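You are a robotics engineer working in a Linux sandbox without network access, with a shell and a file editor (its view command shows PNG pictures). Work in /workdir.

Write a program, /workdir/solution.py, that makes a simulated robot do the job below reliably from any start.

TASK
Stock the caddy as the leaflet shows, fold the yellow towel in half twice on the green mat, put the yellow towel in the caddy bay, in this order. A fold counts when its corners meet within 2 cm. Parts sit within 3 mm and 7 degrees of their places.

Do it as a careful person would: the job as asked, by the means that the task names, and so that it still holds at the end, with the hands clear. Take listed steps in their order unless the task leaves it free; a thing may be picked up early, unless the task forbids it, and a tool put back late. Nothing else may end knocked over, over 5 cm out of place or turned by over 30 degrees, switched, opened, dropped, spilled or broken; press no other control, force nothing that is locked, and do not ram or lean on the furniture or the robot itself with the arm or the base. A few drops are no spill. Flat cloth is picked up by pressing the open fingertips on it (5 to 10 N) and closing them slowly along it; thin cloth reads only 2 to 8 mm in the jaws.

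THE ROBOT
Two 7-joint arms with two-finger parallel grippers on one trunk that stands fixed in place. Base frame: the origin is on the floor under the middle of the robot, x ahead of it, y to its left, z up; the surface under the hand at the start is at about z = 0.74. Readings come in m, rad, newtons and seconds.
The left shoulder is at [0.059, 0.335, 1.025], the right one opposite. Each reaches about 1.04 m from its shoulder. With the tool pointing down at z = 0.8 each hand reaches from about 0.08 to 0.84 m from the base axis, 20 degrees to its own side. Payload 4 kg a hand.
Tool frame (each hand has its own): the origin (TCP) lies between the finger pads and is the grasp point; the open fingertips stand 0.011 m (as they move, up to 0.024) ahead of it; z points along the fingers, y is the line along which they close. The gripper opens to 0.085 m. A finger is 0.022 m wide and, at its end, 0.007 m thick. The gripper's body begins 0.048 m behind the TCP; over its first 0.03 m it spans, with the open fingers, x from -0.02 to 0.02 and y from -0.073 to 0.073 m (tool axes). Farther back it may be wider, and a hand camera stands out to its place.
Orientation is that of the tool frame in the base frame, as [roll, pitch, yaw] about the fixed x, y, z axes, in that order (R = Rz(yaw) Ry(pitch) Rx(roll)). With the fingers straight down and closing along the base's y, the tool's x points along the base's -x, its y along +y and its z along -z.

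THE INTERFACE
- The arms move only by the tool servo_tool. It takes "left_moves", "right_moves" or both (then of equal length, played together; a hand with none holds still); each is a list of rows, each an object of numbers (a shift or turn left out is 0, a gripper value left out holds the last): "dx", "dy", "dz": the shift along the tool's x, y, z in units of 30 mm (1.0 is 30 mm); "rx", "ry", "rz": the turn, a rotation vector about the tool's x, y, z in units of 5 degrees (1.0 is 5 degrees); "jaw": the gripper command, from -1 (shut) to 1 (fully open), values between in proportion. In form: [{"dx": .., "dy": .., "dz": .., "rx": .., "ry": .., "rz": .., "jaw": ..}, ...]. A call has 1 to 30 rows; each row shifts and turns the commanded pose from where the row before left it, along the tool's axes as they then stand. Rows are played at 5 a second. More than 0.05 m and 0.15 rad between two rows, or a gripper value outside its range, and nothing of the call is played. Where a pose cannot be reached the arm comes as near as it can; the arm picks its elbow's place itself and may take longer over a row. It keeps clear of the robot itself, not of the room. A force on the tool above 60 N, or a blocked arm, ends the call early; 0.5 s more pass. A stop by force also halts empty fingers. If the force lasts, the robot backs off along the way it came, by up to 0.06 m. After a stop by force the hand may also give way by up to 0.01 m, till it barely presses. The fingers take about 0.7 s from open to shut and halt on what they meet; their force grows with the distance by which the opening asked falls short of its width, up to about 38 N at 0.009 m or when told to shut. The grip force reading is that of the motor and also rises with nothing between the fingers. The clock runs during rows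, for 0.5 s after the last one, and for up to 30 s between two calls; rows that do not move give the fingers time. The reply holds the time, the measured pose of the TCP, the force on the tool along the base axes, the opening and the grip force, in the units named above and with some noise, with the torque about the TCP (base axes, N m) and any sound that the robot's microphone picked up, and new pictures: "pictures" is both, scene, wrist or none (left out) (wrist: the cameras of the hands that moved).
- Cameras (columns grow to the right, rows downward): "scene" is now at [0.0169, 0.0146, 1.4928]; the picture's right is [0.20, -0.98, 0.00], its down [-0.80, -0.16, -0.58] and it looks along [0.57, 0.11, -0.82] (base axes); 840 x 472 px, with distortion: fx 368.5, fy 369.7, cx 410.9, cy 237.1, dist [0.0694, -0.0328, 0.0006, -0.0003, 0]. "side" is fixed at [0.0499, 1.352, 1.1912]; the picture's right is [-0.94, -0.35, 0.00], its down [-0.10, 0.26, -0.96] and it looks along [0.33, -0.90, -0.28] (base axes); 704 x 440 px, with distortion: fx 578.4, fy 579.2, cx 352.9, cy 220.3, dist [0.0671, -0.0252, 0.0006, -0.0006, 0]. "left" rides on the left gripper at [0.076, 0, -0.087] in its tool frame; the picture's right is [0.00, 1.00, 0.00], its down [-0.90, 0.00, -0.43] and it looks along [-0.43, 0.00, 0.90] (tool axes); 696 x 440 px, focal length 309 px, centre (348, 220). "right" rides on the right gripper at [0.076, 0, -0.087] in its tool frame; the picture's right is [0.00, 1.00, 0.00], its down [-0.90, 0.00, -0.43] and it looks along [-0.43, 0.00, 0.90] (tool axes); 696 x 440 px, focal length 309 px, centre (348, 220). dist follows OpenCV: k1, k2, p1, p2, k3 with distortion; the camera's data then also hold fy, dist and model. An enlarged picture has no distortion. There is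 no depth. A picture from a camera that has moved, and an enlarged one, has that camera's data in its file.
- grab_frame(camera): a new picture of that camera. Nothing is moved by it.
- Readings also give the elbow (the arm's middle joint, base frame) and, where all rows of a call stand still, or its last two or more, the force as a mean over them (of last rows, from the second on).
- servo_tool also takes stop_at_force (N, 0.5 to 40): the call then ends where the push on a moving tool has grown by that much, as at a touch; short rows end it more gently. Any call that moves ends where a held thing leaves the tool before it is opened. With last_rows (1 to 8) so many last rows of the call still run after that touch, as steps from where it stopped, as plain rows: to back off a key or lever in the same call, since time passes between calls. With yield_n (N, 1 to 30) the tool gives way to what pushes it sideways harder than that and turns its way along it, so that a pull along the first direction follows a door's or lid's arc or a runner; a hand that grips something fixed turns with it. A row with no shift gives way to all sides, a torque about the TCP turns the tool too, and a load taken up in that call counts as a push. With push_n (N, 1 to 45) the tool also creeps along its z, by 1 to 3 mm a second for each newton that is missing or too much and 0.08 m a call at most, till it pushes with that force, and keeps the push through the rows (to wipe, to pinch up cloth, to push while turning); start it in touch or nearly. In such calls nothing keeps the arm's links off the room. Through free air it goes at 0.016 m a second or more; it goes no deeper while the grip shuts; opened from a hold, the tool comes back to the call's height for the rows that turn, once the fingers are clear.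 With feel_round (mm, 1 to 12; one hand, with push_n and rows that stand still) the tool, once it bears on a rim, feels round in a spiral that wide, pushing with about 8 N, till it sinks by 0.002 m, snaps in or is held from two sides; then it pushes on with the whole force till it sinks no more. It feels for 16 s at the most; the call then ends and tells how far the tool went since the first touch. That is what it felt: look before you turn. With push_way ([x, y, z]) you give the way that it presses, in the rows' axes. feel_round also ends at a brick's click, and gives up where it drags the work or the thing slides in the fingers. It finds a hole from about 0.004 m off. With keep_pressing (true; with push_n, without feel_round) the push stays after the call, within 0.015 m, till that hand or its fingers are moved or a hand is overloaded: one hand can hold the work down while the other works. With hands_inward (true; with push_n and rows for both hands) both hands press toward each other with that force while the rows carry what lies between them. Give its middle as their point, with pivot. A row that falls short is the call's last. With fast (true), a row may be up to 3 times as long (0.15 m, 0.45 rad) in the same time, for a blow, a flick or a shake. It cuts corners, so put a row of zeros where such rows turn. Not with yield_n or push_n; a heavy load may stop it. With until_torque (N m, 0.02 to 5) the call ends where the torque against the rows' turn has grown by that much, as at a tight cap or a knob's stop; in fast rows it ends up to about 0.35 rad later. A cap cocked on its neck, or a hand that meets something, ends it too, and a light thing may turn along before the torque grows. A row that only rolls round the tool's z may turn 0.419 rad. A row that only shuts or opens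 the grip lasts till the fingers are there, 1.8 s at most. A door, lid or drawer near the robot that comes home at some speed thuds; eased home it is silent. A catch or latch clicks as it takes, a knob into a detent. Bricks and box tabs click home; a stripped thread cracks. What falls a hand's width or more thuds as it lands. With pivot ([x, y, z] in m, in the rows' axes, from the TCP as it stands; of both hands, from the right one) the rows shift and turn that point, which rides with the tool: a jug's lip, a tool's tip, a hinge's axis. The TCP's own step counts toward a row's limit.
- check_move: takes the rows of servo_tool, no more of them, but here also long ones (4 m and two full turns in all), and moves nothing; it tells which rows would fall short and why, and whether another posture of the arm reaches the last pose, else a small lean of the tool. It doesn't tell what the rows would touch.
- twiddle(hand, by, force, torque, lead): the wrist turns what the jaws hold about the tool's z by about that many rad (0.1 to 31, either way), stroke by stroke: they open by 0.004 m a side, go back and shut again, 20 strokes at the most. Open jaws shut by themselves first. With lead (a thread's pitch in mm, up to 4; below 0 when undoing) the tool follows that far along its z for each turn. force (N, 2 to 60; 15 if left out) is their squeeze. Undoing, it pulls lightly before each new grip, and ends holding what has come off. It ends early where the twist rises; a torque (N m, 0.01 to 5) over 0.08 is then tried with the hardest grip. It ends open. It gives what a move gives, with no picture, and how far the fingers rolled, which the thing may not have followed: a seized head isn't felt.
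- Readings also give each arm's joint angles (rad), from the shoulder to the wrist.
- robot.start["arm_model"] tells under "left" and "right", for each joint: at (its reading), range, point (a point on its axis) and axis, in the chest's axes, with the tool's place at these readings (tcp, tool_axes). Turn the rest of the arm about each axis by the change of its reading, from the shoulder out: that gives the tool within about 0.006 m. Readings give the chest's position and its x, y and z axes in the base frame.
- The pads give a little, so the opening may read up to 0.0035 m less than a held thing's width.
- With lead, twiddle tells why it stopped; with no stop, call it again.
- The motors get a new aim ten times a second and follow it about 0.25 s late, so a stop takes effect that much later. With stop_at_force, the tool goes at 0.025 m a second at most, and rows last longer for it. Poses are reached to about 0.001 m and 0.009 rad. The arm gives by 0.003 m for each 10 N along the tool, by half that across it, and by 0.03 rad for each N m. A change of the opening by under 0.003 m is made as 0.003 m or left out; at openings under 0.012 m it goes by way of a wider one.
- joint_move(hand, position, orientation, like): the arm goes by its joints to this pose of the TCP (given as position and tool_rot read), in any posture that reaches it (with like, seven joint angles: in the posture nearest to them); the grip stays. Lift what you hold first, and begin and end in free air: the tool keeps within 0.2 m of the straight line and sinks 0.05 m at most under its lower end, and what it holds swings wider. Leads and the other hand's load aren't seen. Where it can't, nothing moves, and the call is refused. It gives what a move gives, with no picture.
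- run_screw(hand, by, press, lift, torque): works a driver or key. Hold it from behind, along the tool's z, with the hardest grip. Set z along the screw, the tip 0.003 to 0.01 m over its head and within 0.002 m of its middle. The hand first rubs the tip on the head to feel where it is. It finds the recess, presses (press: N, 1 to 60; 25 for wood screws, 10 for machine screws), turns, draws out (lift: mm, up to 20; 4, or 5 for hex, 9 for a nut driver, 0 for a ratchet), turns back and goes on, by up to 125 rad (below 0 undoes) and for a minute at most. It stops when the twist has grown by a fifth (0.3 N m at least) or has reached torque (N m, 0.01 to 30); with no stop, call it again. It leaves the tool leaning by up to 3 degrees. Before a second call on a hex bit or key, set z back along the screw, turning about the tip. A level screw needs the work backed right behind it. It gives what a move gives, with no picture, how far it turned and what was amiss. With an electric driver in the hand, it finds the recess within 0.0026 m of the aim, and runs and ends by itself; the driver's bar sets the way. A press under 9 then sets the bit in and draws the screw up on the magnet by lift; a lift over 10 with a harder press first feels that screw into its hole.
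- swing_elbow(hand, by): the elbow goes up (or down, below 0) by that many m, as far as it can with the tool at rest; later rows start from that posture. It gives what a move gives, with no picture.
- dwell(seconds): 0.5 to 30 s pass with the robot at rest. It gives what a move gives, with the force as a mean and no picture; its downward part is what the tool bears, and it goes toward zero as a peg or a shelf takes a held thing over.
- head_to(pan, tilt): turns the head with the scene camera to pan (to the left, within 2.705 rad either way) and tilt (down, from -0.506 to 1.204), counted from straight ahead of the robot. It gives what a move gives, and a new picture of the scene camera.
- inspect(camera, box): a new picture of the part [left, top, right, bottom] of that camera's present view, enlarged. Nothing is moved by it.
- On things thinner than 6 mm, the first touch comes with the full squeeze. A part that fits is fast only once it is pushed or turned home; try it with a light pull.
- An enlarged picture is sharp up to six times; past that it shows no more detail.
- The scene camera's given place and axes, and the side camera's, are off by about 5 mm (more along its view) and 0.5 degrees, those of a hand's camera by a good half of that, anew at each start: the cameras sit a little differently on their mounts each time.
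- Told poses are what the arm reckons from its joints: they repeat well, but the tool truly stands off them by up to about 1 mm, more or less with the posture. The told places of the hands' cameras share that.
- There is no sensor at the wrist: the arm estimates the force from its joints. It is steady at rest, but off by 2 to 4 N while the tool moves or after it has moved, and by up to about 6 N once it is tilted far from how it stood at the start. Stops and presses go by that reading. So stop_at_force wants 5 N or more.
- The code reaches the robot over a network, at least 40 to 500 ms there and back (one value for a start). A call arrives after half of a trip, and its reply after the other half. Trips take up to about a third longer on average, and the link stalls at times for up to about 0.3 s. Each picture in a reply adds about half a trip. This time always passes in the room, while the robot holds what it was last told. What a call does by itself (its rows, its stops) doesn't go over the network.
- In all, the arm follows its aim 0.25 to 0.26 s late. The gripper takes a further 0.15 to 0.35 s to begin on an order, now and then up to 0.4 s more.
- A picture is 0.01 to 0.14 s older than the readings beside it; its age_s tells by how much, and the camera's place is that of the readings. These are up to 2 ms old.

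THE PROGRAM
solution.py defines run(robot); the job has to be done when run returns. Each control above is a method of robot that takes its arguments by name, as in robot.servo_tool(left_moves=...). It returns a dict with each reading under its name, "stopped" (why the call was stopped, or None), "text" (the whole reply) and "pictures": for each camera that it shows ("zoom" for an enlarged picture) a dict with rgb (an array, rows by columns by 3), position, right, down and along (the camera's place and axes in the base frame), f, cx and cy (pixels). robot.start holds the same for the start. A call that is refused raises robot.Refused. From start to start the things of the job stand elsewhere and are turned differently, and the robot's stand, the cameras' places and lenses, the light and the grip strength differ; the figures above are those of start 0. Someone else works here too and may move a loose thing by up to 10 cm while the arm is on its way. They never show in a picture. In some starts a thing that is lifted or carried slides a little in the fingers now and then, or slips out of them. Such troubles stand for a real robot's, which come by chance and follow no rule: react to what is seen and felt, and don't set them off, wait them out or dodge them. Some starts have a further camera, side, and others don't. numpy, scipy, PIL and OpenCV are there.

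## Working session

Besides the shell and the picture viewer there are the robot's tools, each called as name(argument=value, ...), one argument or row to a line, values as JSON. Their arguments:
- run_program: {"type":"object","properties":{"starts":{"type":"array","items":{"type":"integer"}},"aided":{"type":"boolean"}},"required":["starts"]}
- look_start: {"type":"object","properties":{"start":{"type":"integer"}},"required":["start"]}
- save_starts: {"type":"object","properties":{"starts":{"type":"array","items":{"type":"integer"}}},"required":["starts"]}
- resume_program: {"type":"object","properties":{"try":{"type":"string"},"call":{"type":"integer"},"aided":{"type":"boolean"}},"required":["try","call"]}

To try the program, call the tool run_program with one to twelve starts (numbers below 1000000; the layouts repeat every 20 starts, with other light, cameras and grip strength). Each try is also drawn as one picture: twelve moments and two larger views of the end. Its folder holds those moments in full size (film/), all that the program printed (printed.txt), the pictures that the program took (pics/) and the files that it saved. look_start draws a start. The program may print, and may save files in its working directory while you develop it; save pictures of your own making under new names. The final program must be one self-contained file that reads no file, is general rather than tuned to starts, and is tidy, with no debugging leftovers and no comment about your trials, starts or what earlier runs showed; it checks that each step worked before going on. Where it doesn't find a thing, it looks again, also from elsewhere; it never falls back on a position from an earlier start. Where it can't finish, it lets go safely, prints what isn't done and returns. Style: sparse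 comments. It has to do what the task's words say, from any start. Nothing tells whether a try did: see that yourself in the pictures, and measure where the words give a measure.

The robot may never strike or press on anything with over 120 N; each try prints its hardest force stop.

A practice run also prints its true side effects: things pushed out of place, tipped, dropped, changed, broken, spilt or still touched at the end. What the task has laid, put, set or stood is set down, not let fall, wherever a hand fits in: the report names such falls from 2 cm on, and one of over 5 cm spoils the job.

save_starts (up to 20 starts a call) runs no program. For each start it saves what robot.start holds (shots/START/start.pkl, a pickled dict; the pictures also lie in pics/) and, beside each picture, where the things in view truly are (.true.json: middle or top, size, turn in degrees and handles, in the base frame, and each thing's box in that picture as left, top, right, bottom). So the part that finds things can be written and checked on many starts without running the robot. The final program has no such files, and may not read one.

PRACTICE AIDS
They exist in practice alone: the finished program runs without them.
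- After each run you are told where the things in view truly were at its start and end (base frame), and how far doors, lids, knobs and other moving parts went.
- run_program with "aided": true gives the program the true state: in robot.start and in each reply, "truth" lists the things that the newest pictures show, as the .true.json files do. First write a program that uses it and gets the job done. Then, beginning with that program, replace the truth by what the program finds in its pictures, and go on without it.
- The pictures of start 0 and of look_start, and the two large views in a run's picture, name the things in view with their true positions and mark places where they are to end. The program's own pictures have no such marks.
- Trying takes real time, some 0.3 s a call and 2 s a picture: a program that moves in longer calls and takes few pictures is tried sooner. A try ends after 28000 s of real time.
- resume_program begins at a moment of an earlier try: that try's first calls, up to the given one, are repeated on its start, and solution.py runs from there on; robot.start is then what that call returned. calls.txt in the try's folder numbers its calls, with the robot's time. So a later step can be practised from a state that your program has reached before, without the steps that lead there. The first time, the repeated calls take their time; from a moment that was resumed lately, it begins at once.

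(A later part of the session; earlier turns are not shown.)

View /workdir/tmp/m.png

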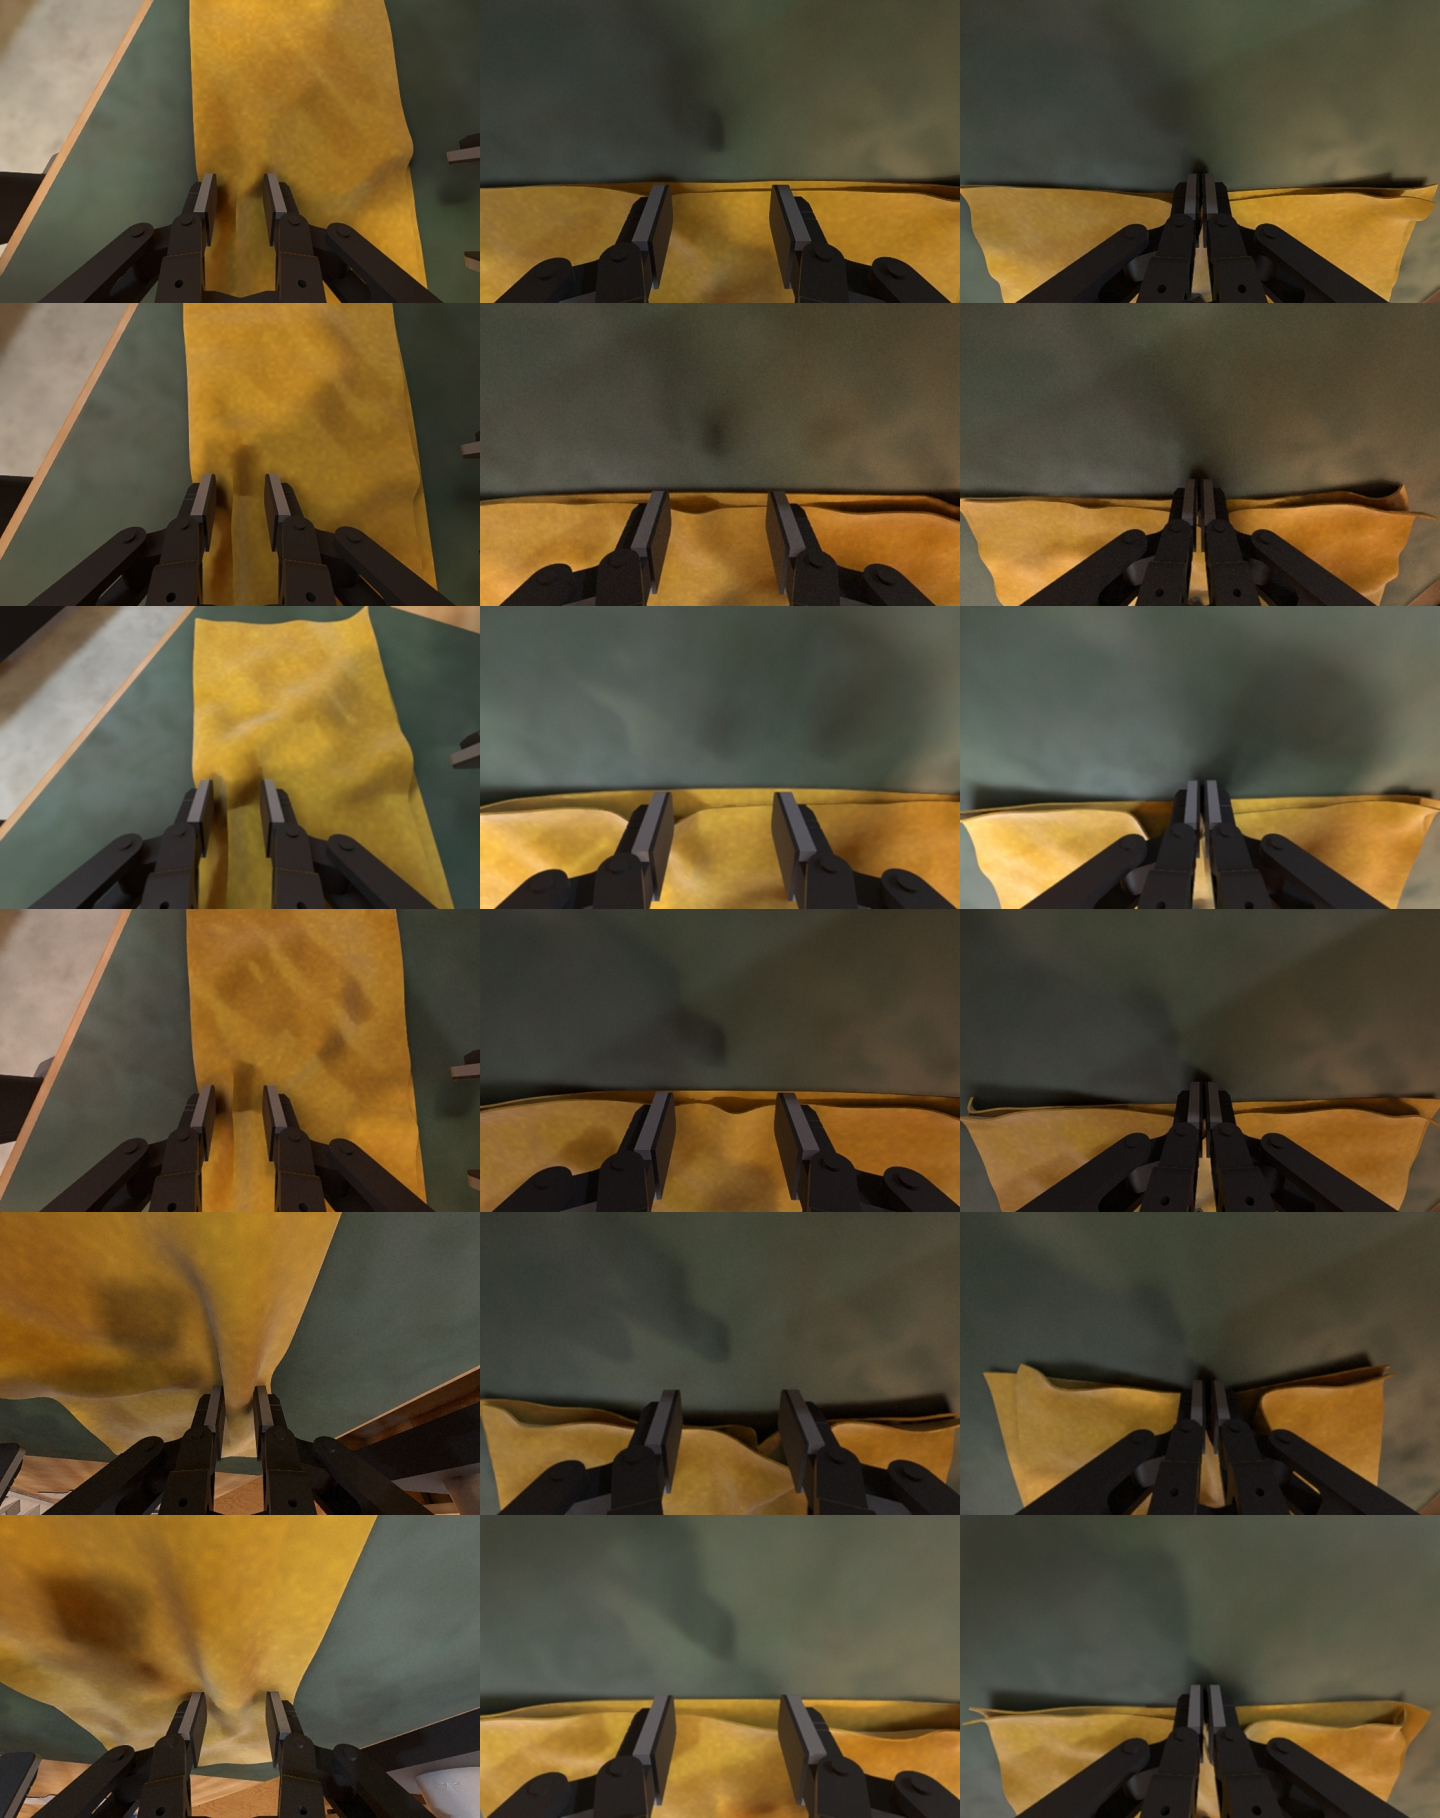

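```bash
cd /workdir && ls *.bak src/*.bak 2>/dev/null; for fn in gather pinch_line centre_grip second_fold ruck lay go poses posture first_fold; do diff <(awk "/def $fn\\(/{p=1;print;next} /^    def |^def |^class /{p=0} p" runs/092_start2/solution.py) <(awk "/def $fn\\(/{p=1;print;next} /^    def |^def |^class /{p=0} p" runs/095_start44/solution.py) | cut -c1-240; done; grep -n "^V = " runs/092_start2/solution.py runs/095_start44/solution.py; grep -h "   down\|pinched line" runs/095_start*/log.txt | grep -B1 "pinched line" | grep -v "^--" | paste - - | cut -c1-120 | head -30
```

```text
cloth_v069.py.bak
shop_v092.py.bak
src/towel_v054.py.bak
src/towel_v055.py.bak
src/towel_v058.py.bak
src/towel_v060.py.bak
src/towel_v064.py.bak
src/towel_v086.py.bak
src/towel_v089.py.bak
towel_v067.py.bak
towel_v069.py.bak
towel_v073.py.bak
towel_v076.py.bak
towel_v078.py.bak
towel_v079.py.bak
towel_v081.py.bak
towel_v083.py.bak
towel_v092.py.bak
1c1
<     def centre_grip(self, hand, grip, inset, inward, length=0.0):
---
>     def centre_grip(self, hand, grip, inset, inward, length=0.0, shift=0.0):
13c13
<         grip.xy = middle - grip.w / 2 * grip.closing
---
>         grip.xy = middle + (shift - grip.w / 2) * grip.closing
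15a16,17
>         # Carrying draws the upper half back, so it is left a little longer.
>         far, hold = far - V["over"] * along, np.clip(norm(far - near) - 0.1, 0.054, 0.068)
17c19,20
<         grips, _ = best_pair(lefts, Grip(near + V["hold"] * out, -out, 0.05).ways("right", posts), 0.03)
---
>         rights = Grip(near + hold * out, -out, min(hold - 0.012, 0.05)).ways("right", posts)
>         grips = best_pair(lefts, rights, 0.03)[0] or best_pair(lefts, rights, 0.02)[0]
19a23
>             log("NO GRIPS")
29c33
<         self.centre_grip("right", right, V["inset"], out)
---
>         self.centre_grip("right", right, V["inset"], out, shift=-V["over"])
2a3
>         layer_order(self, cloth)
10c11
<         end = np.array([max(self.mat[0] - 0.125, 0.42), self.mat[1] - 0.042])
---
>         end = np.array([max(self.mat[0] - 0.125, 0.42), self.mat[1] - 0.036])
runs/092_start2/solution.py:1875:V = dict(hold=0.068, bare=0.012, bite=0.006, inset=0.016, graze=0.12, sink=0.035, sweep=0.0)
runs/095_start44/solution.py:1979:V = dict(bare=0.012, bite=0.006, inset=0.016, graze=0.12, sink=0.035, sweep=0.0, over=0.0025)
   down [1.5, 4.1] [6.0, 7.6] [0.0, -0.3]	   pinched line [0.0024, 0.0048]
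   down [5.0] [8.0] [-0.3]	   pinched line [0.0068]
   down [1.4, 3.2] [5.8, 7.4] [0.0, -0.2]	   pinched line [0.0024, 0.002]
   down [4.3] [6.0] [-0.3]	   pinched line [0.0077]
   down [2.1, 2.4] [5.7, 6.9] [0.0, 0.0]	   pinched line [0.0023, 0.0023]
   down [1.9, 2.2] [7.3, 6.9] [0.0, 0.0]	   pinched line [0.0019, 0.0023]
   down [2.0, 2.2] [6.5, 6.8] [0.0, 0.0]	   pinched line [0.0023, 0.0023]
   down [1.7, 4.3] [8.1, 9.1] [0.0, -0.3]	   pinched line [0.0027, 0.0036]
   down [6.8] [6.3] [-0.45]	   pinched line [0.0045]
   down [1.8, 3.5] [6.9, 7.2] [0.0, -0.15]	   pinched line [0.0023, 0.0028]
   down [7.0] [6.9] [-0.45]	   pinched line [0.0032]
   down [0.5, 1.8] [6.6, 7.9] [0.0, 0.0]	   pinched line [0.0028, 0.0035]
   down [5.0] [7.5] [-0.3]	   pinched line [0.0024]
   down [2.2, 1.7] [7.6, 7.1] [0.0, 0.0]	   pinched line [0.0024, 0.0024]
   down [4.1] [6.4] [-0.2]	   pinched line [0.0021]
   down [1.5, 1.8] [6.2, 7.2] [0.0, 0.0]	   pinched line [0.0024, 0.0024]
   down [4.3] [7.4] [-0.2]	   pinched line [0.0053]
   down [1.9, 2.3] [7.1, 7.2] [0.0, 0.0]	   pinched line [0.0021, 0.0027]
```

```bash
cd /workdir && for f in towel_v067.py.bak towel_v073.py.bak towel_v078.py.bak towel_v081.py.bak towel_v083.py.bak src/towel_v086.py.bak src/towel_v089.py.bak; do echo "#### $f"; awk '/def second_fold\(/{p=1;print;next} /^    def |^def |^class /{p=0} p' $f | grep -v -E "log\(|gaps\(|zoom\(|aims\(" | cut -c1-200; done | head -120
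```

```text
#### towel_v067.py.bak
    def second_fold(self, grips, length):
        self.hover(grips)
        self.centre_grip("left", grips["left"], -0.005)
        self.centre_grip("right", grips["right"], 0.011)
        self.gather(grips)
        p, inward = self.pos("left"), at(-0.025 * left_of(grips["left"].closing), 0)
        self.go({"left": [(p + 0.005 * UP,), (p + 0.03 * UP, None, 0.034), (p + inward + 0.03 * UP,)]}, speed=0.08)
        self.move("left", p + inward + 0.004 * UP, speed=0.06)
        self.nip(grips, 0.0026)
        bar, drop = Bar(self), length / 2 - 0.017
        end = np.array([max(self.mat[0] - 0.08, 0.43) + drop, self.mat[1] - 0.07])
        bar.go((bar.middle, drop + 0.03), speed=0.1)
        bar.lay(end, X, drop, 0.14, 0.011, np.pi / 2)
        self.let_go({h: X for h in HANDS}, 0.02, 0.0)

#### towel_v073.py.bak
    def second_fold(self, cloth):
        grips = self.line_grips(cloth.quad(), 0.0, (0.02, 0.011))
        self.hover(grips)
        self.centre_grip("left", grips["left"], np.clip(self.strip - 0.003, 0.005, 0.009) - 0.011)
        self.centre_grip("right", grips["right"], 0.011)
        self.pinch_both_layers(grips)
        self.depth = cloth.box()[1] / 2
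        bar, drop = Bar(self), self.depth - 0.017
        end = np.array([placed(self.caddy, BAY)[0] - 0.004, self.mat[1] - 0.14])
        bar.go((bar.middle, drop + 0.03), speed=0.1)
        hanging(self)
        bar.go((np.array([end[0], bar.middle[1]]), drop + 0.03), angle=0.0, speed=0.1)
        # Tilted hands bend the layers less, so they slide less on each other.
        bar.lay(end, -Y, drop, 0.14, 0.013, 0.0, tilt=TILT, sink=0.035)
        self.slip_out(-Y)

#### towel_v078.py.bak
    def second_fold(self, cloth):
        """The left hand takes the bare strip of the lower layer, and the upper layer rides on it."""
        grips = self.line_grips(cloth.quad(), 0.0, (0.02, 0.011))
        self.hover(grips)
        self.centre_grip("left", grips["left"], 0.014)
        self.centre_grip("right", grips["right"], 0.013)
        poses = {h: grip.pose() for h, grip in grips.items()}
        self.go({h: [(p + 0.03 * UP, R), (p + 0.005 * UP,)] for h, (p, R) in poses.items()}, speed=0.08)
        self.drag({"left": -0.016 * left_of(grips["left"].closing), "right": np.zeros(2)})
        self.go({h: [(p + 0.05 * UP, R)] for h, (p, R) in poses.items()}, speed=0.1)
        self.centre_grip("left", grips["left"], -0.002)
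        self.pinch_line(grips)
        self.depth = cloth.box()[1] / 2
        bar, drop = Bar(self), self.depth - 0.017
        end = np.array([placed(self.caddy, BAY)[0] - 0.004, self.mat[1] - 0.14])
        bar.go((bar.middle, drop + 0.03), speed=0.1)
        hanging(self)
        snap(self, "hang%02d" % self.round, self.robot.grab_frame(camera="scene"), "scene")
        bar.go((np.array([end[0], bar.middle[1]]), drop + 0.03), angle=0.0, speed=0.1)
        # Tilted hands bend the layers less, so they slide less on each other.
        bar.lay(end, -Y, drop, 0.14, 0.013, 0.0, tilt=TILT, sink=0.035)
        self.slip_out(-Y)

#### towel_v081.py.bak
    def second_fold(self, cloth):
        """Takes both layers at the right end and lays them over on the left end."""
        a, b, c, d = facing(cloth.quad(), -Y)
        out = unit(a + b - c - d)
        ends, sides = {"left": b, "right": a}, {"left": left_of(out), "right": -left_of(out)}
        slants = {"left": V["slant"], "right": 0}
        grips, _ = best_pair(*(self.plough(cloth, ends[h], out, sides[h], slants[h]).ways(h, self.posts(), side_cost=k) for h, k in zip(HANDS, (10.0, 1.0))))
        if not grips:
            raise Lost
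        self.hover(grips)
        for h, grip in grips.items():
            close = self.close_look(h, ends[h], 0.08)
            if not close.found or norm(close.corner(ends[h], out, sides[h]) - ends[h]) > 0.025:
                raise Lost
            grip.xy = self.plough(close, ends[h], out, sides[h], slants[h]).xy
        self.clamp(grips, 20, V["dip"])
        hanging(self)
        corner = cloth.corner(c, -out, sides["left"])
        bar = Bar(self)
        start, self.depth = bar.middle, cloth.box()[1] / 2
        inset = (cloth.corner(b, out, sides["left"]) - self.fingertips("left")[:2]) @ sides["left"]
        end = corner + V["short"] * out - (inset + bar.length / 2) * sides["left"]
        radius = self.depth - 0.03
        arc = [((start + end) / 2 + np.cos(t) * (start - end) / 2, 0.015 + 0.85 * radius * np.sin(t)) for t in np.radians((30, 60, 90, 120, 150, 170))]
        bar.go(*arc, (end, 0.009), speed=0.09)
        self.let_go({h: -out for h in HANDS}, 0.016, V["sweep"])

#### towel_v083.py.bak
    def second_fold(self, cloth):
        """A pinch from above would take one layer alone at the open edge, so the left hand ploughs in there from outside."""
        a, b, c, d = facing(cloth.quad(), X)
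        out = unit(a + b - c - d)
        along = left_of(out)

        def middle(xy, inward):
            ahead, behind = (cloth.reach(xy, s * along, np.outer(np.linspace(0.012, 0.05, 8), inward)) for s in (1, -1))
            return xy + (ahead - behind) / 2 * along

        def toe(cloth, xy):
            return xy + out * (cloth.reach(xy, out, np.outer(np.linspace(-0.008, 0.008, 3), along)) + 0.005)

        left = Grip(toe(cloth, middle((a + b) / 2, -out) + V["shift"] * along), -out, V["w"], 0.07)
        right = Grip(middle((c + d) / 2, out) + 0.014 * out - 0.022 * along, along, 0.044)
        grips, _ = best_pair(left.ways("left", self.posts(), side_cost=10.0), right.ways("right", self.posts()), 0.03)
        if not grips:
            raise Lost
        self.hover(grips)
        close = self.close_look("left", grips["left"].xy, 0.08)
        if not close.found or norm(toe(close, grips["left"].xy) - grips["left"].xy) > 0.015:
            raise Lost
        grips["left"].xy = toe(close, grips["left"].xy)
        self.go({h: [(self.pos(h) - 0.04 * UP,)] for h in HANDS}, speed=0.1)
        self.clamp({"left": grips["left"]}, 4, V["dip"])
        self.pinch_line({"right": grips["right"]})
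        self.depth = cloth.box()[1] / 2
        bar, drop = Bar(self), self.depth - 0.017
        angle = bar.angle - bearing(out)
        bar.go((bar.middle, 0.035), speed=0.1)
        snap(self, "zh%02d_b" % self.round, self.robot.grab_frame(camera="left"), "left")
        bar.go((bar.middle, drop + 0.03), speed=0.1)
        hanging(self)
        snap(self, "hang%02d" % self.round, self.robot.grab_frame(camera="scene"), "scene")
```

```bash
cd /workdir && for r in $(ls runs | cut -c1-3 | sort -u | awk '$1>=60 && $1<=93'); do n=$(ls -d runs/${r}_* | wc -l); echo "$r($n): $(grep -h 'gaps fold2' runs/${r}_*/log.txt 2>/dev/null | sed -E 's/.*max ([0-9]+).*/\1/; s/.*gaps fold2 \[.*/open/' | tr '\n' ' ')"; done | grep -v ': $'
```

```text
065(12): open open 88 open open 62 
066(1): 53 
067(1): 17 
068(1): 17 
069(12): 23 25 37 14 20 18 17 28 29 21 
070(1): 84 
071(1): 23 
073(1): open 
075(1): 17 
076(12): 30 32 19 42 35 29 37 33 37 27 
077(1): 14 
078(12): 18 open open 16 46 open 34 19 26 43 open 70 
079(1): open 
080(1): 26 
081(12): open open open 40 open 
083(1): 93 
084(1): 50 
085(1): open 
086(1): 38 
087(1): open 
089(1): 18 
091(1): 17 
092(12): 16 21 14 21 open 
```

```bash
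cd /workdir && awk '/^class Folder/{p=1} p' runs/069_start0/solution.py | awk '/^def log/{exit} {print}' | grep -v -E "^\s+(log|gaps|zoom|aims)\(" | cut -c1-210 | head -120; for d in runs/069_start*; do echo "## $d"; grep -E "gaps|pinched|nip|widths" $d/log.txt | awk '/gaps fold1/{p=1} p' | cut -c1-150; done
```

```text
class Folder(Spreader):
    """Folds the flat towel by lifting it along the fold line and laying the hanging halves down on each other."""

    def line_grips(self, quad, swing_to, insets):
        """Top grips at both ends of the line that halves the quad from side to side, closing across that line."""
        a, b, c, d = max((np.roll(quad, k, 0) for k in range(4)), key=lambda q: unit(q[0] + q[1] - q[2] - q[3])[1])
        ends = (a + b) / 2, (c + d) / 2
        swing, closing = wrap(swing_to - bearing(ends[0] - ends[1])), -left_of(unit(ends[0] - ends[1]))
        ways = [Grip(xy + inset * unit(quad.mean(0) - xy) - 0.022 * closing, closing, 0.044).ways(h, self.posts(), swing, side_cost=10.0 if h == "left" else 1.0)
                for h, xy, inset in zip(HANDS, ends, insets)]
        return best_pair(*ways)[0]

    def centre_grip(self, hand, grip, inset, length=0.0):
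        """Moves a hovering grip to the middle of its edge; what the edge lacks of length is rucked up at its far end."""
        inward = left_of(grip.closing) * (-1 if hand == "left" else 1)
        xy = grip.xy + grip.w / 2 * grip.closing
        cloth = self.close_look(hand, xy, 0.2)
        if not cloth.found:
            raise Lost
        edge = xy - inward * cloth.reach(xy, -inward, np.outer(np.linspace(-0.025, 0.025, 6), grip.closing))
        ahead, behind = (cloth.reach(edge, s * grip.closing, np.outer(np.linspace(0.012, 0.05, 8), inward)) for s in (1, -1))
        middle = edge + inset * inward + (ahead - behind + max(length - ahead - behind, 0) * grip.closing[0]) / 2 * grip.closing
        if abs((middle - xy) @ grip.closing) > 0.025 or norm(middle - xy) > 0.045:
            raise Lost
        grip.xy = middle - grip.w / 2 * grip.closing

    def drag(self, shifts):
        """Sets the hovering fingertips down on the top layer and draws it along."""
        rows = {}
        for h, shift in shifts.items():
            still = {"jaw": self.jaw[h]}
            rows[h] = [still] * 4 + [dict(still, **dict(zip(("dx", "dy", "dz"), self.rot(h).T @ at(shift, 0) / 4 / 0.03)))] * 4
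        self.play(rows, push_n=4)
        self.go({h: [(self.pos(h) + 0.03 * UP,)] for h in shifts}, speed=0.1)

    def first_fold(self, grips):
        self.hover(grips)
        length = max(SIDES, key=lambda side: abs(side - norm(grips["left"].xy - grips["right"].xy) - 0.042))
        for h in HANDS:
            self.centre_grip(h, grips[h], 0.021, length)
        self.pinch(grips)
        bar, way, drop = Bar(self), -left_of(heading(SKEW)), length / 2 - 0.017
        end = np.array([np.clip(0.56, self.mat[0] - 0.02, self.mat[0] + 0.04), self.mat[1] - 0.12])
        bar.go((bar.middle, drop + 0.03), speed=0.1)
        bar.lay(end, way, drop, 0.16, 0.008, SKEW)
        spots = {h: (self.pos(h) - at(0.025 * way, 0), self.rot(h)) for h in HANDS}
        self.let_go({h: way for h in HANDS}, 0.016, 0.025, False)
        self.go({h: [(p + 0.04 * UP, R), (p,)] for h, (p, R) in spots.items()}, speed=0.1)
        self.drag({h: ROLL * way for h in HANDS})
        self.rise(HANDS)

    def second_fold(self, grips, length):
        self.hover(grips)
        self.centre_grip("left", grips["left"], -0.005)
        self.centre_grip("right", grips["right"], 0.011)
        self.gather(grips)
        p, inward = self.pos("left"), at(-0.025 * left_of(grips["left"].closing), 0)
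        self.go({"left": [(p + 0.005 * UP,), (p + 0.03 * UP, None, 0.034), (p + inward + 0.03 * UP,)]}, speed=0.08)
        self.move("left", p + inward + 0.004 * UP, speed=0.06)
        self.nip(grips, 0.0026)
        bar, drop = Bar(self), length / 2 - 0.017
        end = np.array([placed(self.caddy, BAY)[0] - 0.004, self.mat[1] - 0.14])
        bar.go((bar.middle, drop + 0.03), speed=0.1)
        bar.lay(end, -Y, drop, 0.1, 0.011, 0.0)
        self.let_go({h: -Y for h in HANDS}, 0.02, 0.0)

    def clamp(self, grips):
        """The inner fingertip holds the layers down while the outer one ploughs in under their edge."""
        self.go({h: [g.heeled(g.w, z) for z in (0.035, 0.01)] for h, g in grips.items()}, speed=0.1)
        paths = {}
        for h, g in grips.items():
            widths = np.linspace(g.w, 0.014, 6)
            paths[h] = [(*g.heeled(g.w, 0.01), g.w)] * 4 + [(*g.heeled(v, 0.01), w) for v, w in zip(widths, [*widths[1:], 0.014])]
        self.go(paths, push_n=5)
        steps = ((0, 0.5), (2, 1), (4, 1.5), (4, 1.5), (4, 2), (4, 2), (4, 6), (4, 12))
        self.go({h: [(self.pos(h) + at(k * g.closing, z) / 1000, None, 0.0) for k, z in steps] for h, g in grips.items()})
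        self.check_hold(grips)

    def take_square(self, cloth):
        """Grips the folded towel near both ends of its closed edge, which faces the caddy."""
        quad, lanes = cloth.quad(), np.linspace(-0.01, 0.01, 3)
        k = np.argmin((quad + np.roll(quad, -1, 0))[:, 1])
        along = unit(quad[(k + 1) % 4] - quad[k])
        inward = left_of(along)
        front = cloth.centre - (cloth.reach(cloth.centre, -inward, np.outer(lanes, along)) - 0.025) * inward

        def toe(cloth, hand):
            side, inset = (along, 0.021) if hand == "left" else (-along, 0.017)
            xy = front + side * (cloth.reach(front, side, np.outer(lanes, inward)) - inset)
            return xy - inward * (cloth.reach(xy, -inward, np.outer(0.7 * lanes, along)) + 0.007)

        grips, _ = best_pair(*(Grip(toe(cloth, h), inward, w, 0.15).ways(h, self.posts(), 0.6) for h, w in zip(HANDS, (0.037, 0.035))))
        if not grips:
            raise Lost
        self.hover(grips)
        for h, grip in grips.items():
            close = Cloth(self.look(h), self.mat, Plan(cloth.centre, 0.14, 0.001, MAT + 0.005))
            if not close.found or norm(toe(close, h) - grip.xy) > 0.02:
                raise Lost
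            grip.xy = toe(close, h)
        self.clamp(grips)

    def carry(self, cloth):
        """Draws the folded towel over the caddy's wall into the bay; its tail never hangs free, which would shift the layers."""
        self.take_square(cloth)
        bar = Bar(self)
        stops = [(placed(self.caddy, BAY + (-0.002, y)), height) for y, height in ((0.19, 0.045), (0.14, 0.072), (0.09, 0.075), (0.0, 0.055), (-0.055, 0.016))]
        bar.go(*stops[:3], angle=self.caddy[2], speed=0.07)
        hanging(self)
        bar.go(*stops[3:], speed=0.07)
        self.let_go({h: -left_of(heading(self.caddy[2])) for h in HANDS}, 0.02, 0.0)

    def fold(self):
        self.dice, self.let_go_at, self.laid, self.ironed, self.flips = np.random.default_rng(0), [], X, [], 0
        folds = 0
        for self.round in range(ROUNDS):
            cloth = self.survey_towel()
            if not cloth.found:
                raise Unfinished("the towel was not found")
            quad, (short, stray), share = cloth.quad(), cloth.flaws(), cloth.area / AREA
## runs/069_start0
   gaps fold1 [((0, 3), [4, -4, 1]), ((1, 2), [3, -1, 2])]
   gaps rolled [((3, 0), [-13, 1, 1]), ((1, 2), [10, -1, 4])]
   gaps end [((3, 0), [-2, 13, 1]), ((1, 2), [2, -10, 4])]
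## runs/069_start1
   gaps fold1 [((1, 2), [-3, 5, 0]), ((0, 3), [4, 9, 2])]
   gaps rolled [((1, 2), [6, 6, 2]), ((0, 3), [13, 9, 3])]
   pinched [0.0044, 0.0024]
   gaps fold2 max 23 [(2, [0, 0, 4]), (1, [-10, 2, 6]), (3, [-3, -20, 7]), (0, [-12, 1, 8])]
   pinched [0.0068, 0.0044]
   pinched [0.006, 0.002]
   pinched [0.0028]
   pinched [0.004, 0.0024]
   pinched [0.0084, 0.0032]
   pinched [0.0028, 0.0028]
   pinched [0.0028, 0.002]
   gaps fold1 [((1, 0), [1, 3, 9]), ((2, 3), [11, 17, 13])]
   gaps rolled [((1, 0), [9, 6, 8]), ((2, 3), [16, 19, 14])]
   pinched [0.0036, 0.0024]
   pinched [0.0024, 0.0032]
   pinched [0.0032, 0.0024]
   pinched [0.0024, 0.0024]
   pinched [0.0028, 0.0024]
   gaps fold1 [((2, 1), [1, -13, 5]), ((3, 0), [15, -9, 4])]
   gaps rolled [((2, 1), [11, -11, 4]), ((3, 0), [25, -8, 2])]
   pinched [0.008, 0.0092]
   gaps end [((2, 3), [41, 27, 33]), ((0, 1), [-270, 17, 9])]
## runs/069_start10
   gaps fold1 [((1, 0), [-11, -1, 1]), ((2, 3), [0, 7, 1])]
   gaps rolled [((0, 1), [-6, 0, 2]), ((2, 3), [9, 8, 1])]
   pinched [0.0036, 0.002]
   gaps fold2 max 25 [(0, [0, 0, 1]), (1, [-15, -3, 1]), (2, [-16, 9, 3]), (3, [7, 9, 3])]
   pinched [0.0076, 0.0]
   pinched [0.004, 0.0036]
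   pinched [0.0032, 0.0085]
   pinched [0.0029, 0.0032]
   pinched [0.0023, 0.0029]
   pinched [0.0029, 0.0023]
   gaps fold1 [((2, 3), [7, -4, 15]), ((1, 0), [2, -1, 9])]
   gaps rolled [((2, 3), [16, -3, 13]), ((1, 0), [8, 0, 10])]
   pinched [0.002, 0.0023]
   pinched [0.0023, 0.0076]
   pinched [0.0023, 0.0023]
   pinched [0.0016, 0.0023]
   pinched [0.0023, 0.0023]
   gaps fold1 [((3, 2), [-2, 1, 1]), ((0, 1), [4, 3, 2])]
   gaps rolled [((2, 3), [-9, -4, 2]), ((0, 1), [11, 4, 3])]
   pinched [0.0036, 0.0032]
   gaps fold2 max 37 [(0, [0, 0, 1]), (2, [37, 4, 1]), (3, [31, 2, 1]), (1, [25, -10, 7])]
   gaps end max 37 [(0, [0, 0, 1]), (2, [4, -37, 1]), (3, [2, -31, 1]), (1, [-10, -25, 7])]
## runs/069_start11
   gaps fold1 [((0, 3), [1, -2, 13]), ((1, 2), [-3, -3, 4])]
   gaps rolled [((0, 3), [10, -2, 12]), ((1, 2), [6, -5, 2])]
   pinched [0.0043, 0.0029]
   gaps fold2 max 14 [(0, [0, 0, 1]), (3, [9, 2, 1]), (1, [1, 4, 11]), (2, [2, 6, 13])]
   pinched [0.0029, 0.0052]
   pinched [0.0029, 0.0023]
   pinched [0.0029, 0.0023]
   pinched [0.0029, 0.0023]
   pinched [0.0029, 0.0023]
   gaps fold1 [((2, 1), [-3, -8, 3]), ((3, 0), [4, -2, 1])]
   gaps rolled [((2, 1), [5, -8, 4]), ((3, 0), [13, -2, 4])]
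   pinched [0.0052, 0.0023]
   gaps fold2 max 20 [(2, [0, 0, 3]), (3, [-6, -1, 4]), (1, [12, -7, 11]), (0, [-2, -1, 13])]
   pinched [0.0041, 0.0081]
   gaps bay max 11 [(1, [0, 0, 3]), (2, [-7, 1, 3]), (3, [-8, -4, 5]), (0, [1, -3, 10])]
   gaps end max 11 [(1, [0, 0, 3]), (2, [1, 7, 3]), (3, [-4, 8, 5]), (0, [-3, -1, 10])]
## runs/069_start2
   gaps fold1 [((2, 3), [-2, 0, 1]), ((1, 0), [5, 4, 6])]
   gaps rolled [((3, 2), [-8, -2, 3]), ((1, 0), [9, 5, 2])]
   pinched [0.0019, 0.0016]
   pinched [0.0019, 0.0029]
   pinched [0.0019, 0.0016]
   pinched [0.0024, 0.0024]
   gaps fold1 [((2, 3), [-5, -2, 0]), ((1, 0), [1, 0, 9])]
   gaps rolled [((2, 3), [6, -1, 2]), ((1, 0), [10, -2, 8])]
   pinched [0.0035, 0.0016]
   gaps fold2 max 18 [(2, [0, 0, 1]), (3, [15, 4, 2]), (1, [-1, 1, 3]), (0, [1, 0, 13])]
   pinched [0.0045, 0.0032]
   gaps bay max 16 [(3, [0, 0, 4]), (2, [-10, -3, 4]), (1, [-11, -6, 7]), (0, [1, -3, 16])]
   gaps end max 16 [(3, [0, 0, 4]), (2, [-3, 10, 4]), (1, [-6, 11, 7]), (0, [-3, -1, 16])]
## runs/069_start3
## runs/069_start4
   gaps fold1 [((0, 3), [-5, -6, 5]), ((1, 2), [-2, -5, 2])]
   gaps rolled [((0, 3), [2, -6, 5]), ((1, 2), [6, -8, 0])]
   pinched [0.0024, 0.0044]
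   pinched [0.002, 0.002]
   pinched [0.0027, 0.002]
   pinched [0.002, 0.0027]
   pinched [0.0024, 0.0024]
   pinched [0.002, 0.0024]
   gaps fold1 [((0, 3), [-2, -4, 1]), ((1, 2), [-2, -4, 4])]
   gaps rolled [((0, 3), [8, -2, 3]), ((1, 2), [7, -6, 0])]
   pinched [0.0041, 0.0027]
   gaps fold2 max 17 [(3, [0, 0, 1]), (0, [-10, -1, 4]), (1, [-11, 2, 12]), (2, [-10, 3, 14])]
   pinched [0.0044, 0.0037]
   gaps bay max 17 [(3, [0, 0, 3]), (0, [-12, -2, 5]), (1, [-7, 0, 17]), (2, [-8, -1, 18])]
   gaps end max 17 [(3, [0, 0, 3]), (0, [-2, 12, 5]), (1, [0, 7, 17]), (2, [-1, 8, 18])]
## runs/069_start5
## runs/069_start6
   gaps fold1 [((2, 1), [4, -14, 10]), ((3, 0), [2, -4, 3])]
   gaps rolled [((2, 1), [13, -13, 10]), ((3, 0), [9, -3, 5])]
   pinched [0.004, 0.0028]
   gaps fold2 max 28 [(2, [0, 0, 1]), (3, [-2, -4, 2]), (1, [25, -11, 3]), (0, [3, 0, 9])]
   pinched [0.0028, 0.002]
   pinched [0.0028, 0.0024]
   pinched [0.004, 0.0024]
   pinched [0.006, 0.004]
   pinched [0.0028, 0.0036]
   pinched [0.0024, 0.0052]
   gaps end [((0, 1), [-34, -281, 8]), ((2, 3), [5, 287, 9])]
## runs/069_start7
   gaps fold1 [((2, 3), [1, -7, 8]), ((1, 0), [8, 4, 20])]
   gaps rolled [((2, 3), [8, -6, 6]), ((1, 0), [18, 5, 21])]
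   pinched [0.0039, 0.0016]
   gaps fold2 max 29 [(3, [0, 0, 1]), (1, [-16, -4, 2]), (2, [-14, -1, 2]), (0, [-10, -12, 25])]
   pinched [0.0085, 0.0023]
   pinched [0.0028, 0.0016]
   pinched [0.0028, 0.0028]
   pinched [0.0021, 0.0021]
   pinched [0.0, 0.0028]
   pinched [0.0028, 0.0037]
   pinched [0.0021, 0.0069]
   pinched [0.0021, 0.0023]
   pinched [0.0023, 0.006]
   pinched [0.0021, 0.0028]
   pinched [0.0097, 0.0023]
   pinched [0.0023, 0.0]
   pinched [0.0087, 0.0023]
   pinched [0.0016, 0.0023]
   gaps end [((3, 2), [269, -18, 5]), ((0, 1), [290, 13, 3])]
## runs/069_start8
   gaps fold1 [((0, 1), [14, -20, 1]), ((2, 3), [-34, 11, 2])]
   gaps rolled [((1, 0), [-4, 22, 4]), ((2, 3), [-25, 12, 2])]
   pinched [0.0024, 0.0027]
   pinched [0.0024, 0.0027]
   pinched [0.0, 0.0]
   pinched [0.0024, 0.0]
   pinched [0.0, 0.0033]
   pinched [0.0024, 0.0027]
   pinched [0.0084, 0.0099]
   pinched [0.0, 0.0024]
   pinched [0.0021, 0.0]
   pinched [0.0, 0.0024]
   pinched [0.0, 0.0021]
   pinched [0.0, 0.0021]
   pinched [0.0, 0.0]
   pinched [0.0, 0.0024]
   pinched [0.0, 0.0024]
   gaps end [((3, 2), [7, 289, 1]), ((0, 1), [-1, 281, 14])]
## runs/069_start9
   gaps fold1 [((1, 2), [-3, 1, 0]), ((0, 3), [0, 5, 7])]
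   gaps rolled [((1, 2), [7, 3, 3]), ((0, 3), [11, 6, 7])]
   pinched [0.0, 0.0016]
   pinched [0.0039, 0.0029]
   gaps fold2 max 21 [(0, [0, 0, 1]), (2, [14, -16, 1]), (1, [3, -13, 3]), (3, [3, -2, 11])]
   pinched [0.0029, 0.0029]
   pinched [0.0023, 0.0029]
   pinched [0.0023, 0.0023]
   pinched [0.0029, 0.0023]
   pinched [0.0029, 0.0029]
   pinched [0.0023, 0.0031]
   pinched [0.0023, 0.0021]
   pinched [0.0029, 0.0021]
   pinched [0.0023, 0.0023]
   gaps fold1 [((2, 3), [7, 12, 8]), ((1, 0), [-38, -1, 6])]
   gaps rolled [((3, 2), [-7, -12, 1]), ((1, 0), [-33, 0, 2])]
   pinched [0.0023, 0.0023]
   pinched [0.0023, 0.0023]
   pinched [0.0021, 0.0021]
   gaps end [((3, 2), [-291, 13, 13]), ((1, 0), [290, -9, 3])]
```

```bash
cd /workdir; grep -o -h -E "(push_n|force)=[0-9a-zA-Z\[\"_]+" runs/0[3-9]*/solution.py | sort | uniq -c | sort -rn | head -20; ls -t exp | head -50 | tr '\n' ' '; for r in 066 067 068 070 071 073 075 077 079 080 083 084 085 086 087 089 091; do d=$(ls -d runs/${r}_*); echo "## $d $(grep -h '^V = ' $d/solution.py | cut -c1-120)"; grep -h -E "pinched|widths|gaps (fold2|hanging)" $d/log.txt | tail -3 | cut -c1-140; done
```

```text
    314 push_n=6
    216 push_n=8
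    210 push_n=4
    180 push_n=5
    177 force=7
    176 force=5
     56 push_n=7
     46 push_n=10
     14 force=6
      6 push_n=force
      5 force=3
      3 push_n=V["force"
      3 push_n=3
      3 force=10
      2 force=8
      1 force=force
      1 force=4
y2.py dbg.py y1.py x1.py r4.py s6.py r2.py s5.py points.json g1.py s4.py s3.py s2.py res2.py s1.py q3.py q2.py q1.py p1.py p2.py i5.py i4.py i3.py i2.py i1.py w3.py w2.py w1.py res.py r3.py v8.py carry.py v7.py v6.py v5.py v4.py v3.py v2.py v1.py u9.py u8.py u7.py u6.py u5.py u4.py u3.py prim.py u2.py u1.py r1.py ## runs/066_start5 V = dict()
   pinched [0.0029, 0.002]
   gaps fold2 max 53 [(3, [0, 0, 1]), (2, [7, 7, 1]), (1, [34, 6, 4]), (0, [-9, -25, 5])]
   pinched [0.0023, 0.0029]
## runs/067_start7 V = dict()
   pinched [0.0053, 0.0021]
   gaps fold2 max 17 [(3, [0, 0, 1]), (0, [-3, 0, 3]), (1, [-6, 10, 8]), (2, [-5, 8, 15])]
   pinched [0.0097, 0.0028]
## runs/068_start7 V = dict()
   pinched [0.0064, 0.0044]
   gaps fold2 max 17 [(0, [0, 0, 4]), (3, [11, 1, 4]), (1, [-1, 1, 11]), (2, [0, -2, 17])]
   pinched [0.0044, 0.0032]
## runs/070_start7 V = dict(shift=0.0075)
   pinched [0.0021, 0.0021]
   pinched [0.0021, 0.0021]
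   gaps fold2 max 84 [(0, [0, 0, 1]), (3, [82, 18, 1]), (1, [5, -9, 7]), (2, [16, -8, 16])]
## runs/071_start7 V = dict(tilt=0.8)
   pinched [0.0021, 0.0021]
   pinched [0.0044, 0.0021]
   gaps fold2 max 23 [(3, [0, 0, 13]), (0, [-14, 9, 22]), (1, [-16, -3, 28]), (2, [-11, -10, 31])]
## runs/073_start5 V = dict()
   pinched [0.0096, 0.0041]
   gaps fold2 [((0, 1), [-5, -7, 2]), ((2, 3), [1, -6, 1])]
   pinched [0.0029, 0.0032]
## runs/075_start7 V = dict(mode="inner", roll=0.016)
   pinched inner [0.0021, 0.0023]
   gaps fold2 max 17 [(3, [0, 0, 4]), (0, [-5, 2, 6]), (1, [-1, 4, 12]), (2, [-2, -9, 18])]
   pinched [0.0023, 0.0021]
## runs/077_start7 V = dict(inset=0.013, push=0.016)
   pinched line [0.0021, 0.0021]
   gaps fold2 max 14 [(3, [0, 0, 4]), (0, [-7, -1, 6]), (1, [-3, 0, 11]), (2, [-4, -1, 17])]
   pinched [0.0099, 0.0053]
## runs/079_start7 V = dict(shift=.009,w=.04,both=0,graze=.15,sink=.04,sweep=.02)
   pinched line [0.0021]
   gaps fold2 [((3, 2), [-45, -23, 4]), ((0, 1), [7, 10, 0])]
   pinched [0.0044, 0.0028]
## runs/080_start7 V = dict(shift=.009,w=.04,graze=.15,sink=.04,strip=0,depth=.018,carry=.022,mode="A")
   pinched [0.0016, 0.0021]
   gaps fold2 max 26 [(3, [0, 0, 1]), (0, [-14, 5, 2]), (2, [2, -15, 4]), (1, [2, -6, 10])]
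   pinched [0.0023, 0.0021]
## runs/083_start7 V = dict(strip=0, w=0.048, shift=0.008, graze=0.1, sink=0.03, sweep=0.012, dip=0.0036)
   pinched line [0.0023]
   widths [0.0037, 0.0023]
   gaps fold2 max 93 [(3, [0, 0, 3]), (0, [6, 1, 4]), (1, [-82, 31, 5]), (2, [-79, 30, 12])]
## runs/084_start7 V = dict(strip=0, w=0.06, steps=3, rise=0.0, over=0.008, graze=0.12, sink=0.035, sweep=0.02)
   widths [0.0048, 0.0023]
   widths [0.0048, 0.0023]
   gaps fold2 max 50 [(1, [0, 0, 4]), (0, [13, -8, 7]), (3, [44, -24, 7]), (2, [12, -2, 8])]
## runs/085_start7 V = dict(strip=0, w=0.06, steps=((0,0.04),(0.03,0),(0.03,0),(0.02,-0.02)), over=0.008, graze=0.12, sink=0.035, sweep=0.0
   widths [0.0037, 0.0023]
   widths [0.0037, 0.0023]
   gaps fold2 [((3, 0), [13, 6, 10]), ((2, 1), [-26, 30, 3])]
## runs/086_start7 V = dict(strip=0, w=0.05, back=0.045, seed=0.008, inset=0.016, graze=0.12, sink=0.035, sweep=0.02)
   pinched line [0.0039]
   widths [0.0039, 0.0039]
   gaps fold2 max 38 [(0, [0, 0, 1]), (1, [13, -9, 3]), (2, [34, -16, 4]), (3, [33, -16, 11])]
## runs/087_start7 V = dict(strip=0, lean=0.04, hold=0.045, back=0.014, forth=0.014, bite=0.007, inset=0.016, graze=0.12, sink=0.035, sweep
   widths [0.0016, 0.0023]
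   gaps hanging [((0, 1), [-7, -25, 2]), ((2, 3), [15, 116, 0])]
   gaps fold2 [((0, 1), [-11, 1, 1]), ((2, 3), [1, 16, 0])]
## runs/089_start7 V = dict(strip=0, lean=0.04, hold=0.06, back=0.026, forth=0.022, bite=0.006, inset=0.016, graze=0.12, sink=0.035, sweep=
   gaps fold2 max 18 [(1, [0, 0, 2]), (2, [-1, 3, 4]), (0, [-4, 16, 8]), (3, [-2, 14, 8])]
   pinched [0.0071]
   pinched line [0.0028]
## runs/091_start7 V = dict(hold=0.068, bare=0.012, bite=0.006, inset=0.016, graze=0.12, sink=0.035, sweep=0.0)
   gaps fold2 max 17 [(1, [0, 0, 2]), (2, [-3, 6, 2]), (0, [9, 10, 8]), (3, [5, 15, 9])]
   pinched [0.0071]
   pinched line [0.0028]
```

```bash
cd /workdir && grep -h '^V = ' runs/081_start0/solution.py; awk '/def plough/,/def second_fold/' runs/081_start0/solution.py | cut -c1-200;  awk '/def clamp/,/def take_square/' runs/081_start0/solution.py | cut -c1-200; for d in runs/081_start* runs/082*; do echo "## $d"; grep -B7 -E "gaps fold2" $d/log.txt | cut -c1-190; done
```

```text
V = dict(strip=0, w=0.032, short=0.014, sweep=0.03, slant=0, dip=0.0034)
    def plough(self, cloth, xy, out, side, slant):
        """A grip at the corner near xy that closes against out, turned toward the corner's middle line by slant."""
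        closing = -unit(out + slant * side)
        return Grip(cloth.corner(xy, out, side) - 0.011 * (1 - slant) * side - 0.005 * closing, closing, V["w"], 0.1)

    def second_fold(self, cloth):
    def clamp(self, grips, lift=12, dip=0.004):
        """The inner fingertip holds the layers down while the outer one ploughs in under their edge."""
        self.go({h: [g.heeled(g.w, z, dip) for z in (0.035, 0.009)] for h, g in grips.items()}, speed=0.1)
        self.go({h: [(*g.heeled(g.w, 0.009, dip), g.w)] * 5 for h, g in grips.items()}, push_n=6)
        rest = {h: self.pos(h)[2] - g.heeled(g.w, 0, dip)[0][2] for h, g in grips.items()}
        paths = {h: [(*g.heeled(w, rest[h], dip), w) for w in np.linspace(g.w, 0.014, 6)[1:]] for h, g in grips.items()}
        self.go(paths, push_n=6)
        log("   rest", [(round(1000 * rest[h], 1), round(1000 * (self.pos(h)[2] - g.heeled(0.014, 0, dip)[0][2]), 1), round(self.force(h)[2], 1)) for h, g in grips.items()])
        steps = ((0, 0.5), (2, 1), (4, 1.5), (4, 1.5), (4, 2), (4, 2), (4, lift / 2), (4, lift))
        self.go({h: [(self.pos(h) + at(k * g.closing, z) / 1000, None, 0.0) for k, z in steps] for h, g in grips.items()})
        self.check_hold(grips)

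    def take_square(self, cloth):
## runs/081_start0
## runs/081_start1
## runs/081_start10
   gaps now [((0, 3), [-76, 25, 8]), ((1, 2), [40, 61, 5])]
   ploughs [(3.21, 0.0), (3.21, -0.2)]
   aims {'left': [(255, 15), (-38, 44), (-2, -20), (177, -4)], 'right': [(278, -141), (-15, -113), (21, -176), (201, -161)]} [(3.21, 0.0), (3.21, -0.2)]
   rest [(4.3, 4.0, 4.6), (3.5, 3.2, 5.7)]
   pinched [0.0029, 0.0023]
   hanging [[571, 407, 1], [549, 111, 1], [621, 168, 21], [596, 331, 9]]
   gaps laid [((0, 1), [-113, -159, 0]), ((2, 3), [-74, 25, 2])]
   gaps fold2 [((0, 3), [-75, 25, 6]), ((1, 2), [140, 161, 10])]
## runs/081_start11
## runs/081_start2
## runs/081_start3
## runs/081_start4
   gaps now [((1, 2), [9, 20, 0]), ((0, 3), [16, -6, 14])]
   ploughs [(3.12, 0.0), (3.12, -0.3)]
   aims {'left': [(-7, -2), (271, -1), (280, -21), (8, 4)], 'right': [(-5, -135), (274, -134), (283, -154), (11, -128)]} [(3.12, 0.0), (3.12, -0.3)]
   rest [(3.0, 2.5, 4.2), (2.3, 2.2, 5.3)]
   pinched [0.0017, 0.0024]
   hanging [[564, 124, 1], [570, 394, 1], [591, 402, 1], [574, 135, 30]]
   gaps laid [((2, 3), [-11, -6, 18]), ((1, 0), [-116, -99, 17])]
   gaps fold2 [((2, 3), [17, -4, 0]), ((1, 0), [-77, -109, 14])]
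## runs/081_start5
   gaps now [((0, 1), [0, -11, 14]), ((3, 2), [-2, 3, 10])]
   ploughs [(3.9, 0.1), (3.11, -0.15)]
   aims {'left': [(218, -231), (226, -223), (-12, -2), (-9, -1)], 'right': [(313, -137), (312, -126), (-12, -138), (-10, -134)]} [(3.9, 0.1), (3.11, -0.15)]
   rest [(3.0, 2.7, 5.2), (2.7, 2.2, 7.6)]
   pinched [0.0017, 0.002]
   hanging [[556, 262, 2], [546, 261, 15], [526, -49, 29], [535, -59, 1]]
   gaps laid [((0, 1), [0, -3, 3]), ((3, 2), [98, 96, 9])]
   gaps fold2 [((0, 1), [4, -2, 3]), ((3, 2), [152, 97, 11])]
## runs/081_start6
## runs/081_start7
## runs/081_start8
   gaps now [((2, 3), [5, -20, 0]), ((0, 1), [23, 9, 6])]
   ploughs [(3.18, 0.0), (3.18, -0.3)]
   aims {'left': [(-12, 10), (10, 1), (291, -11), (297, 9)], 'right': [(-16, -119), (7, -129), (288, -140), (294, -120)]} [(3.18, 0.0), (3.18, -0.3)]
   rest [(2.8, 3.0, 6.5), (2.5, 2.4, 7.6)]
   pinched [0.0015, 0.0021]
   hanging [[554, 99, 5], [576, 119, 25], [568, 397, 1], [548, 402, 1]]
   gaps laid [((2, 1), [2, 4, 17]), ((3, 0), [-89, -75, 7])]
   gaps fold2 max 40 [(3, [0, 0, 1]), (2, [-3, 21, 1]), (1, [20, 27, 9]), (0, [23, -5, 17])]
## runs/081_start9
   gaps now [((3, 0), [10, 21, 7]), ((2, 1), [9, -1, 10])]
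   ploughs [(3.99, 0.0), (3.2, -0.2)]
   aims {'left': [(-4, -8), (208, -206), (201, -200), (5, 14)], 'right': [(-1, -152), (289, -143), (280, -144), (-10, -131)]} [(3.99, 0.0), (3.2, -0.2)]
   rest [(2.9, 2.8, 5.9), (3.1, 2.8, 5.5)]
   pinched [0.0016, 0.0029]
   hanging [[567, -20, 28], [560, 262, 13], [559, 255, 1], [555, -38, 1]]
   gaps laid [((1, 2), [-8, 0, 0]), ((0, 3), [-90, -111, 10])]
   gaps fold2 [((0, 3), [-139, -122, 25]), ((1, 2), [-6, 4, 0])]
## runs/082_start7
```

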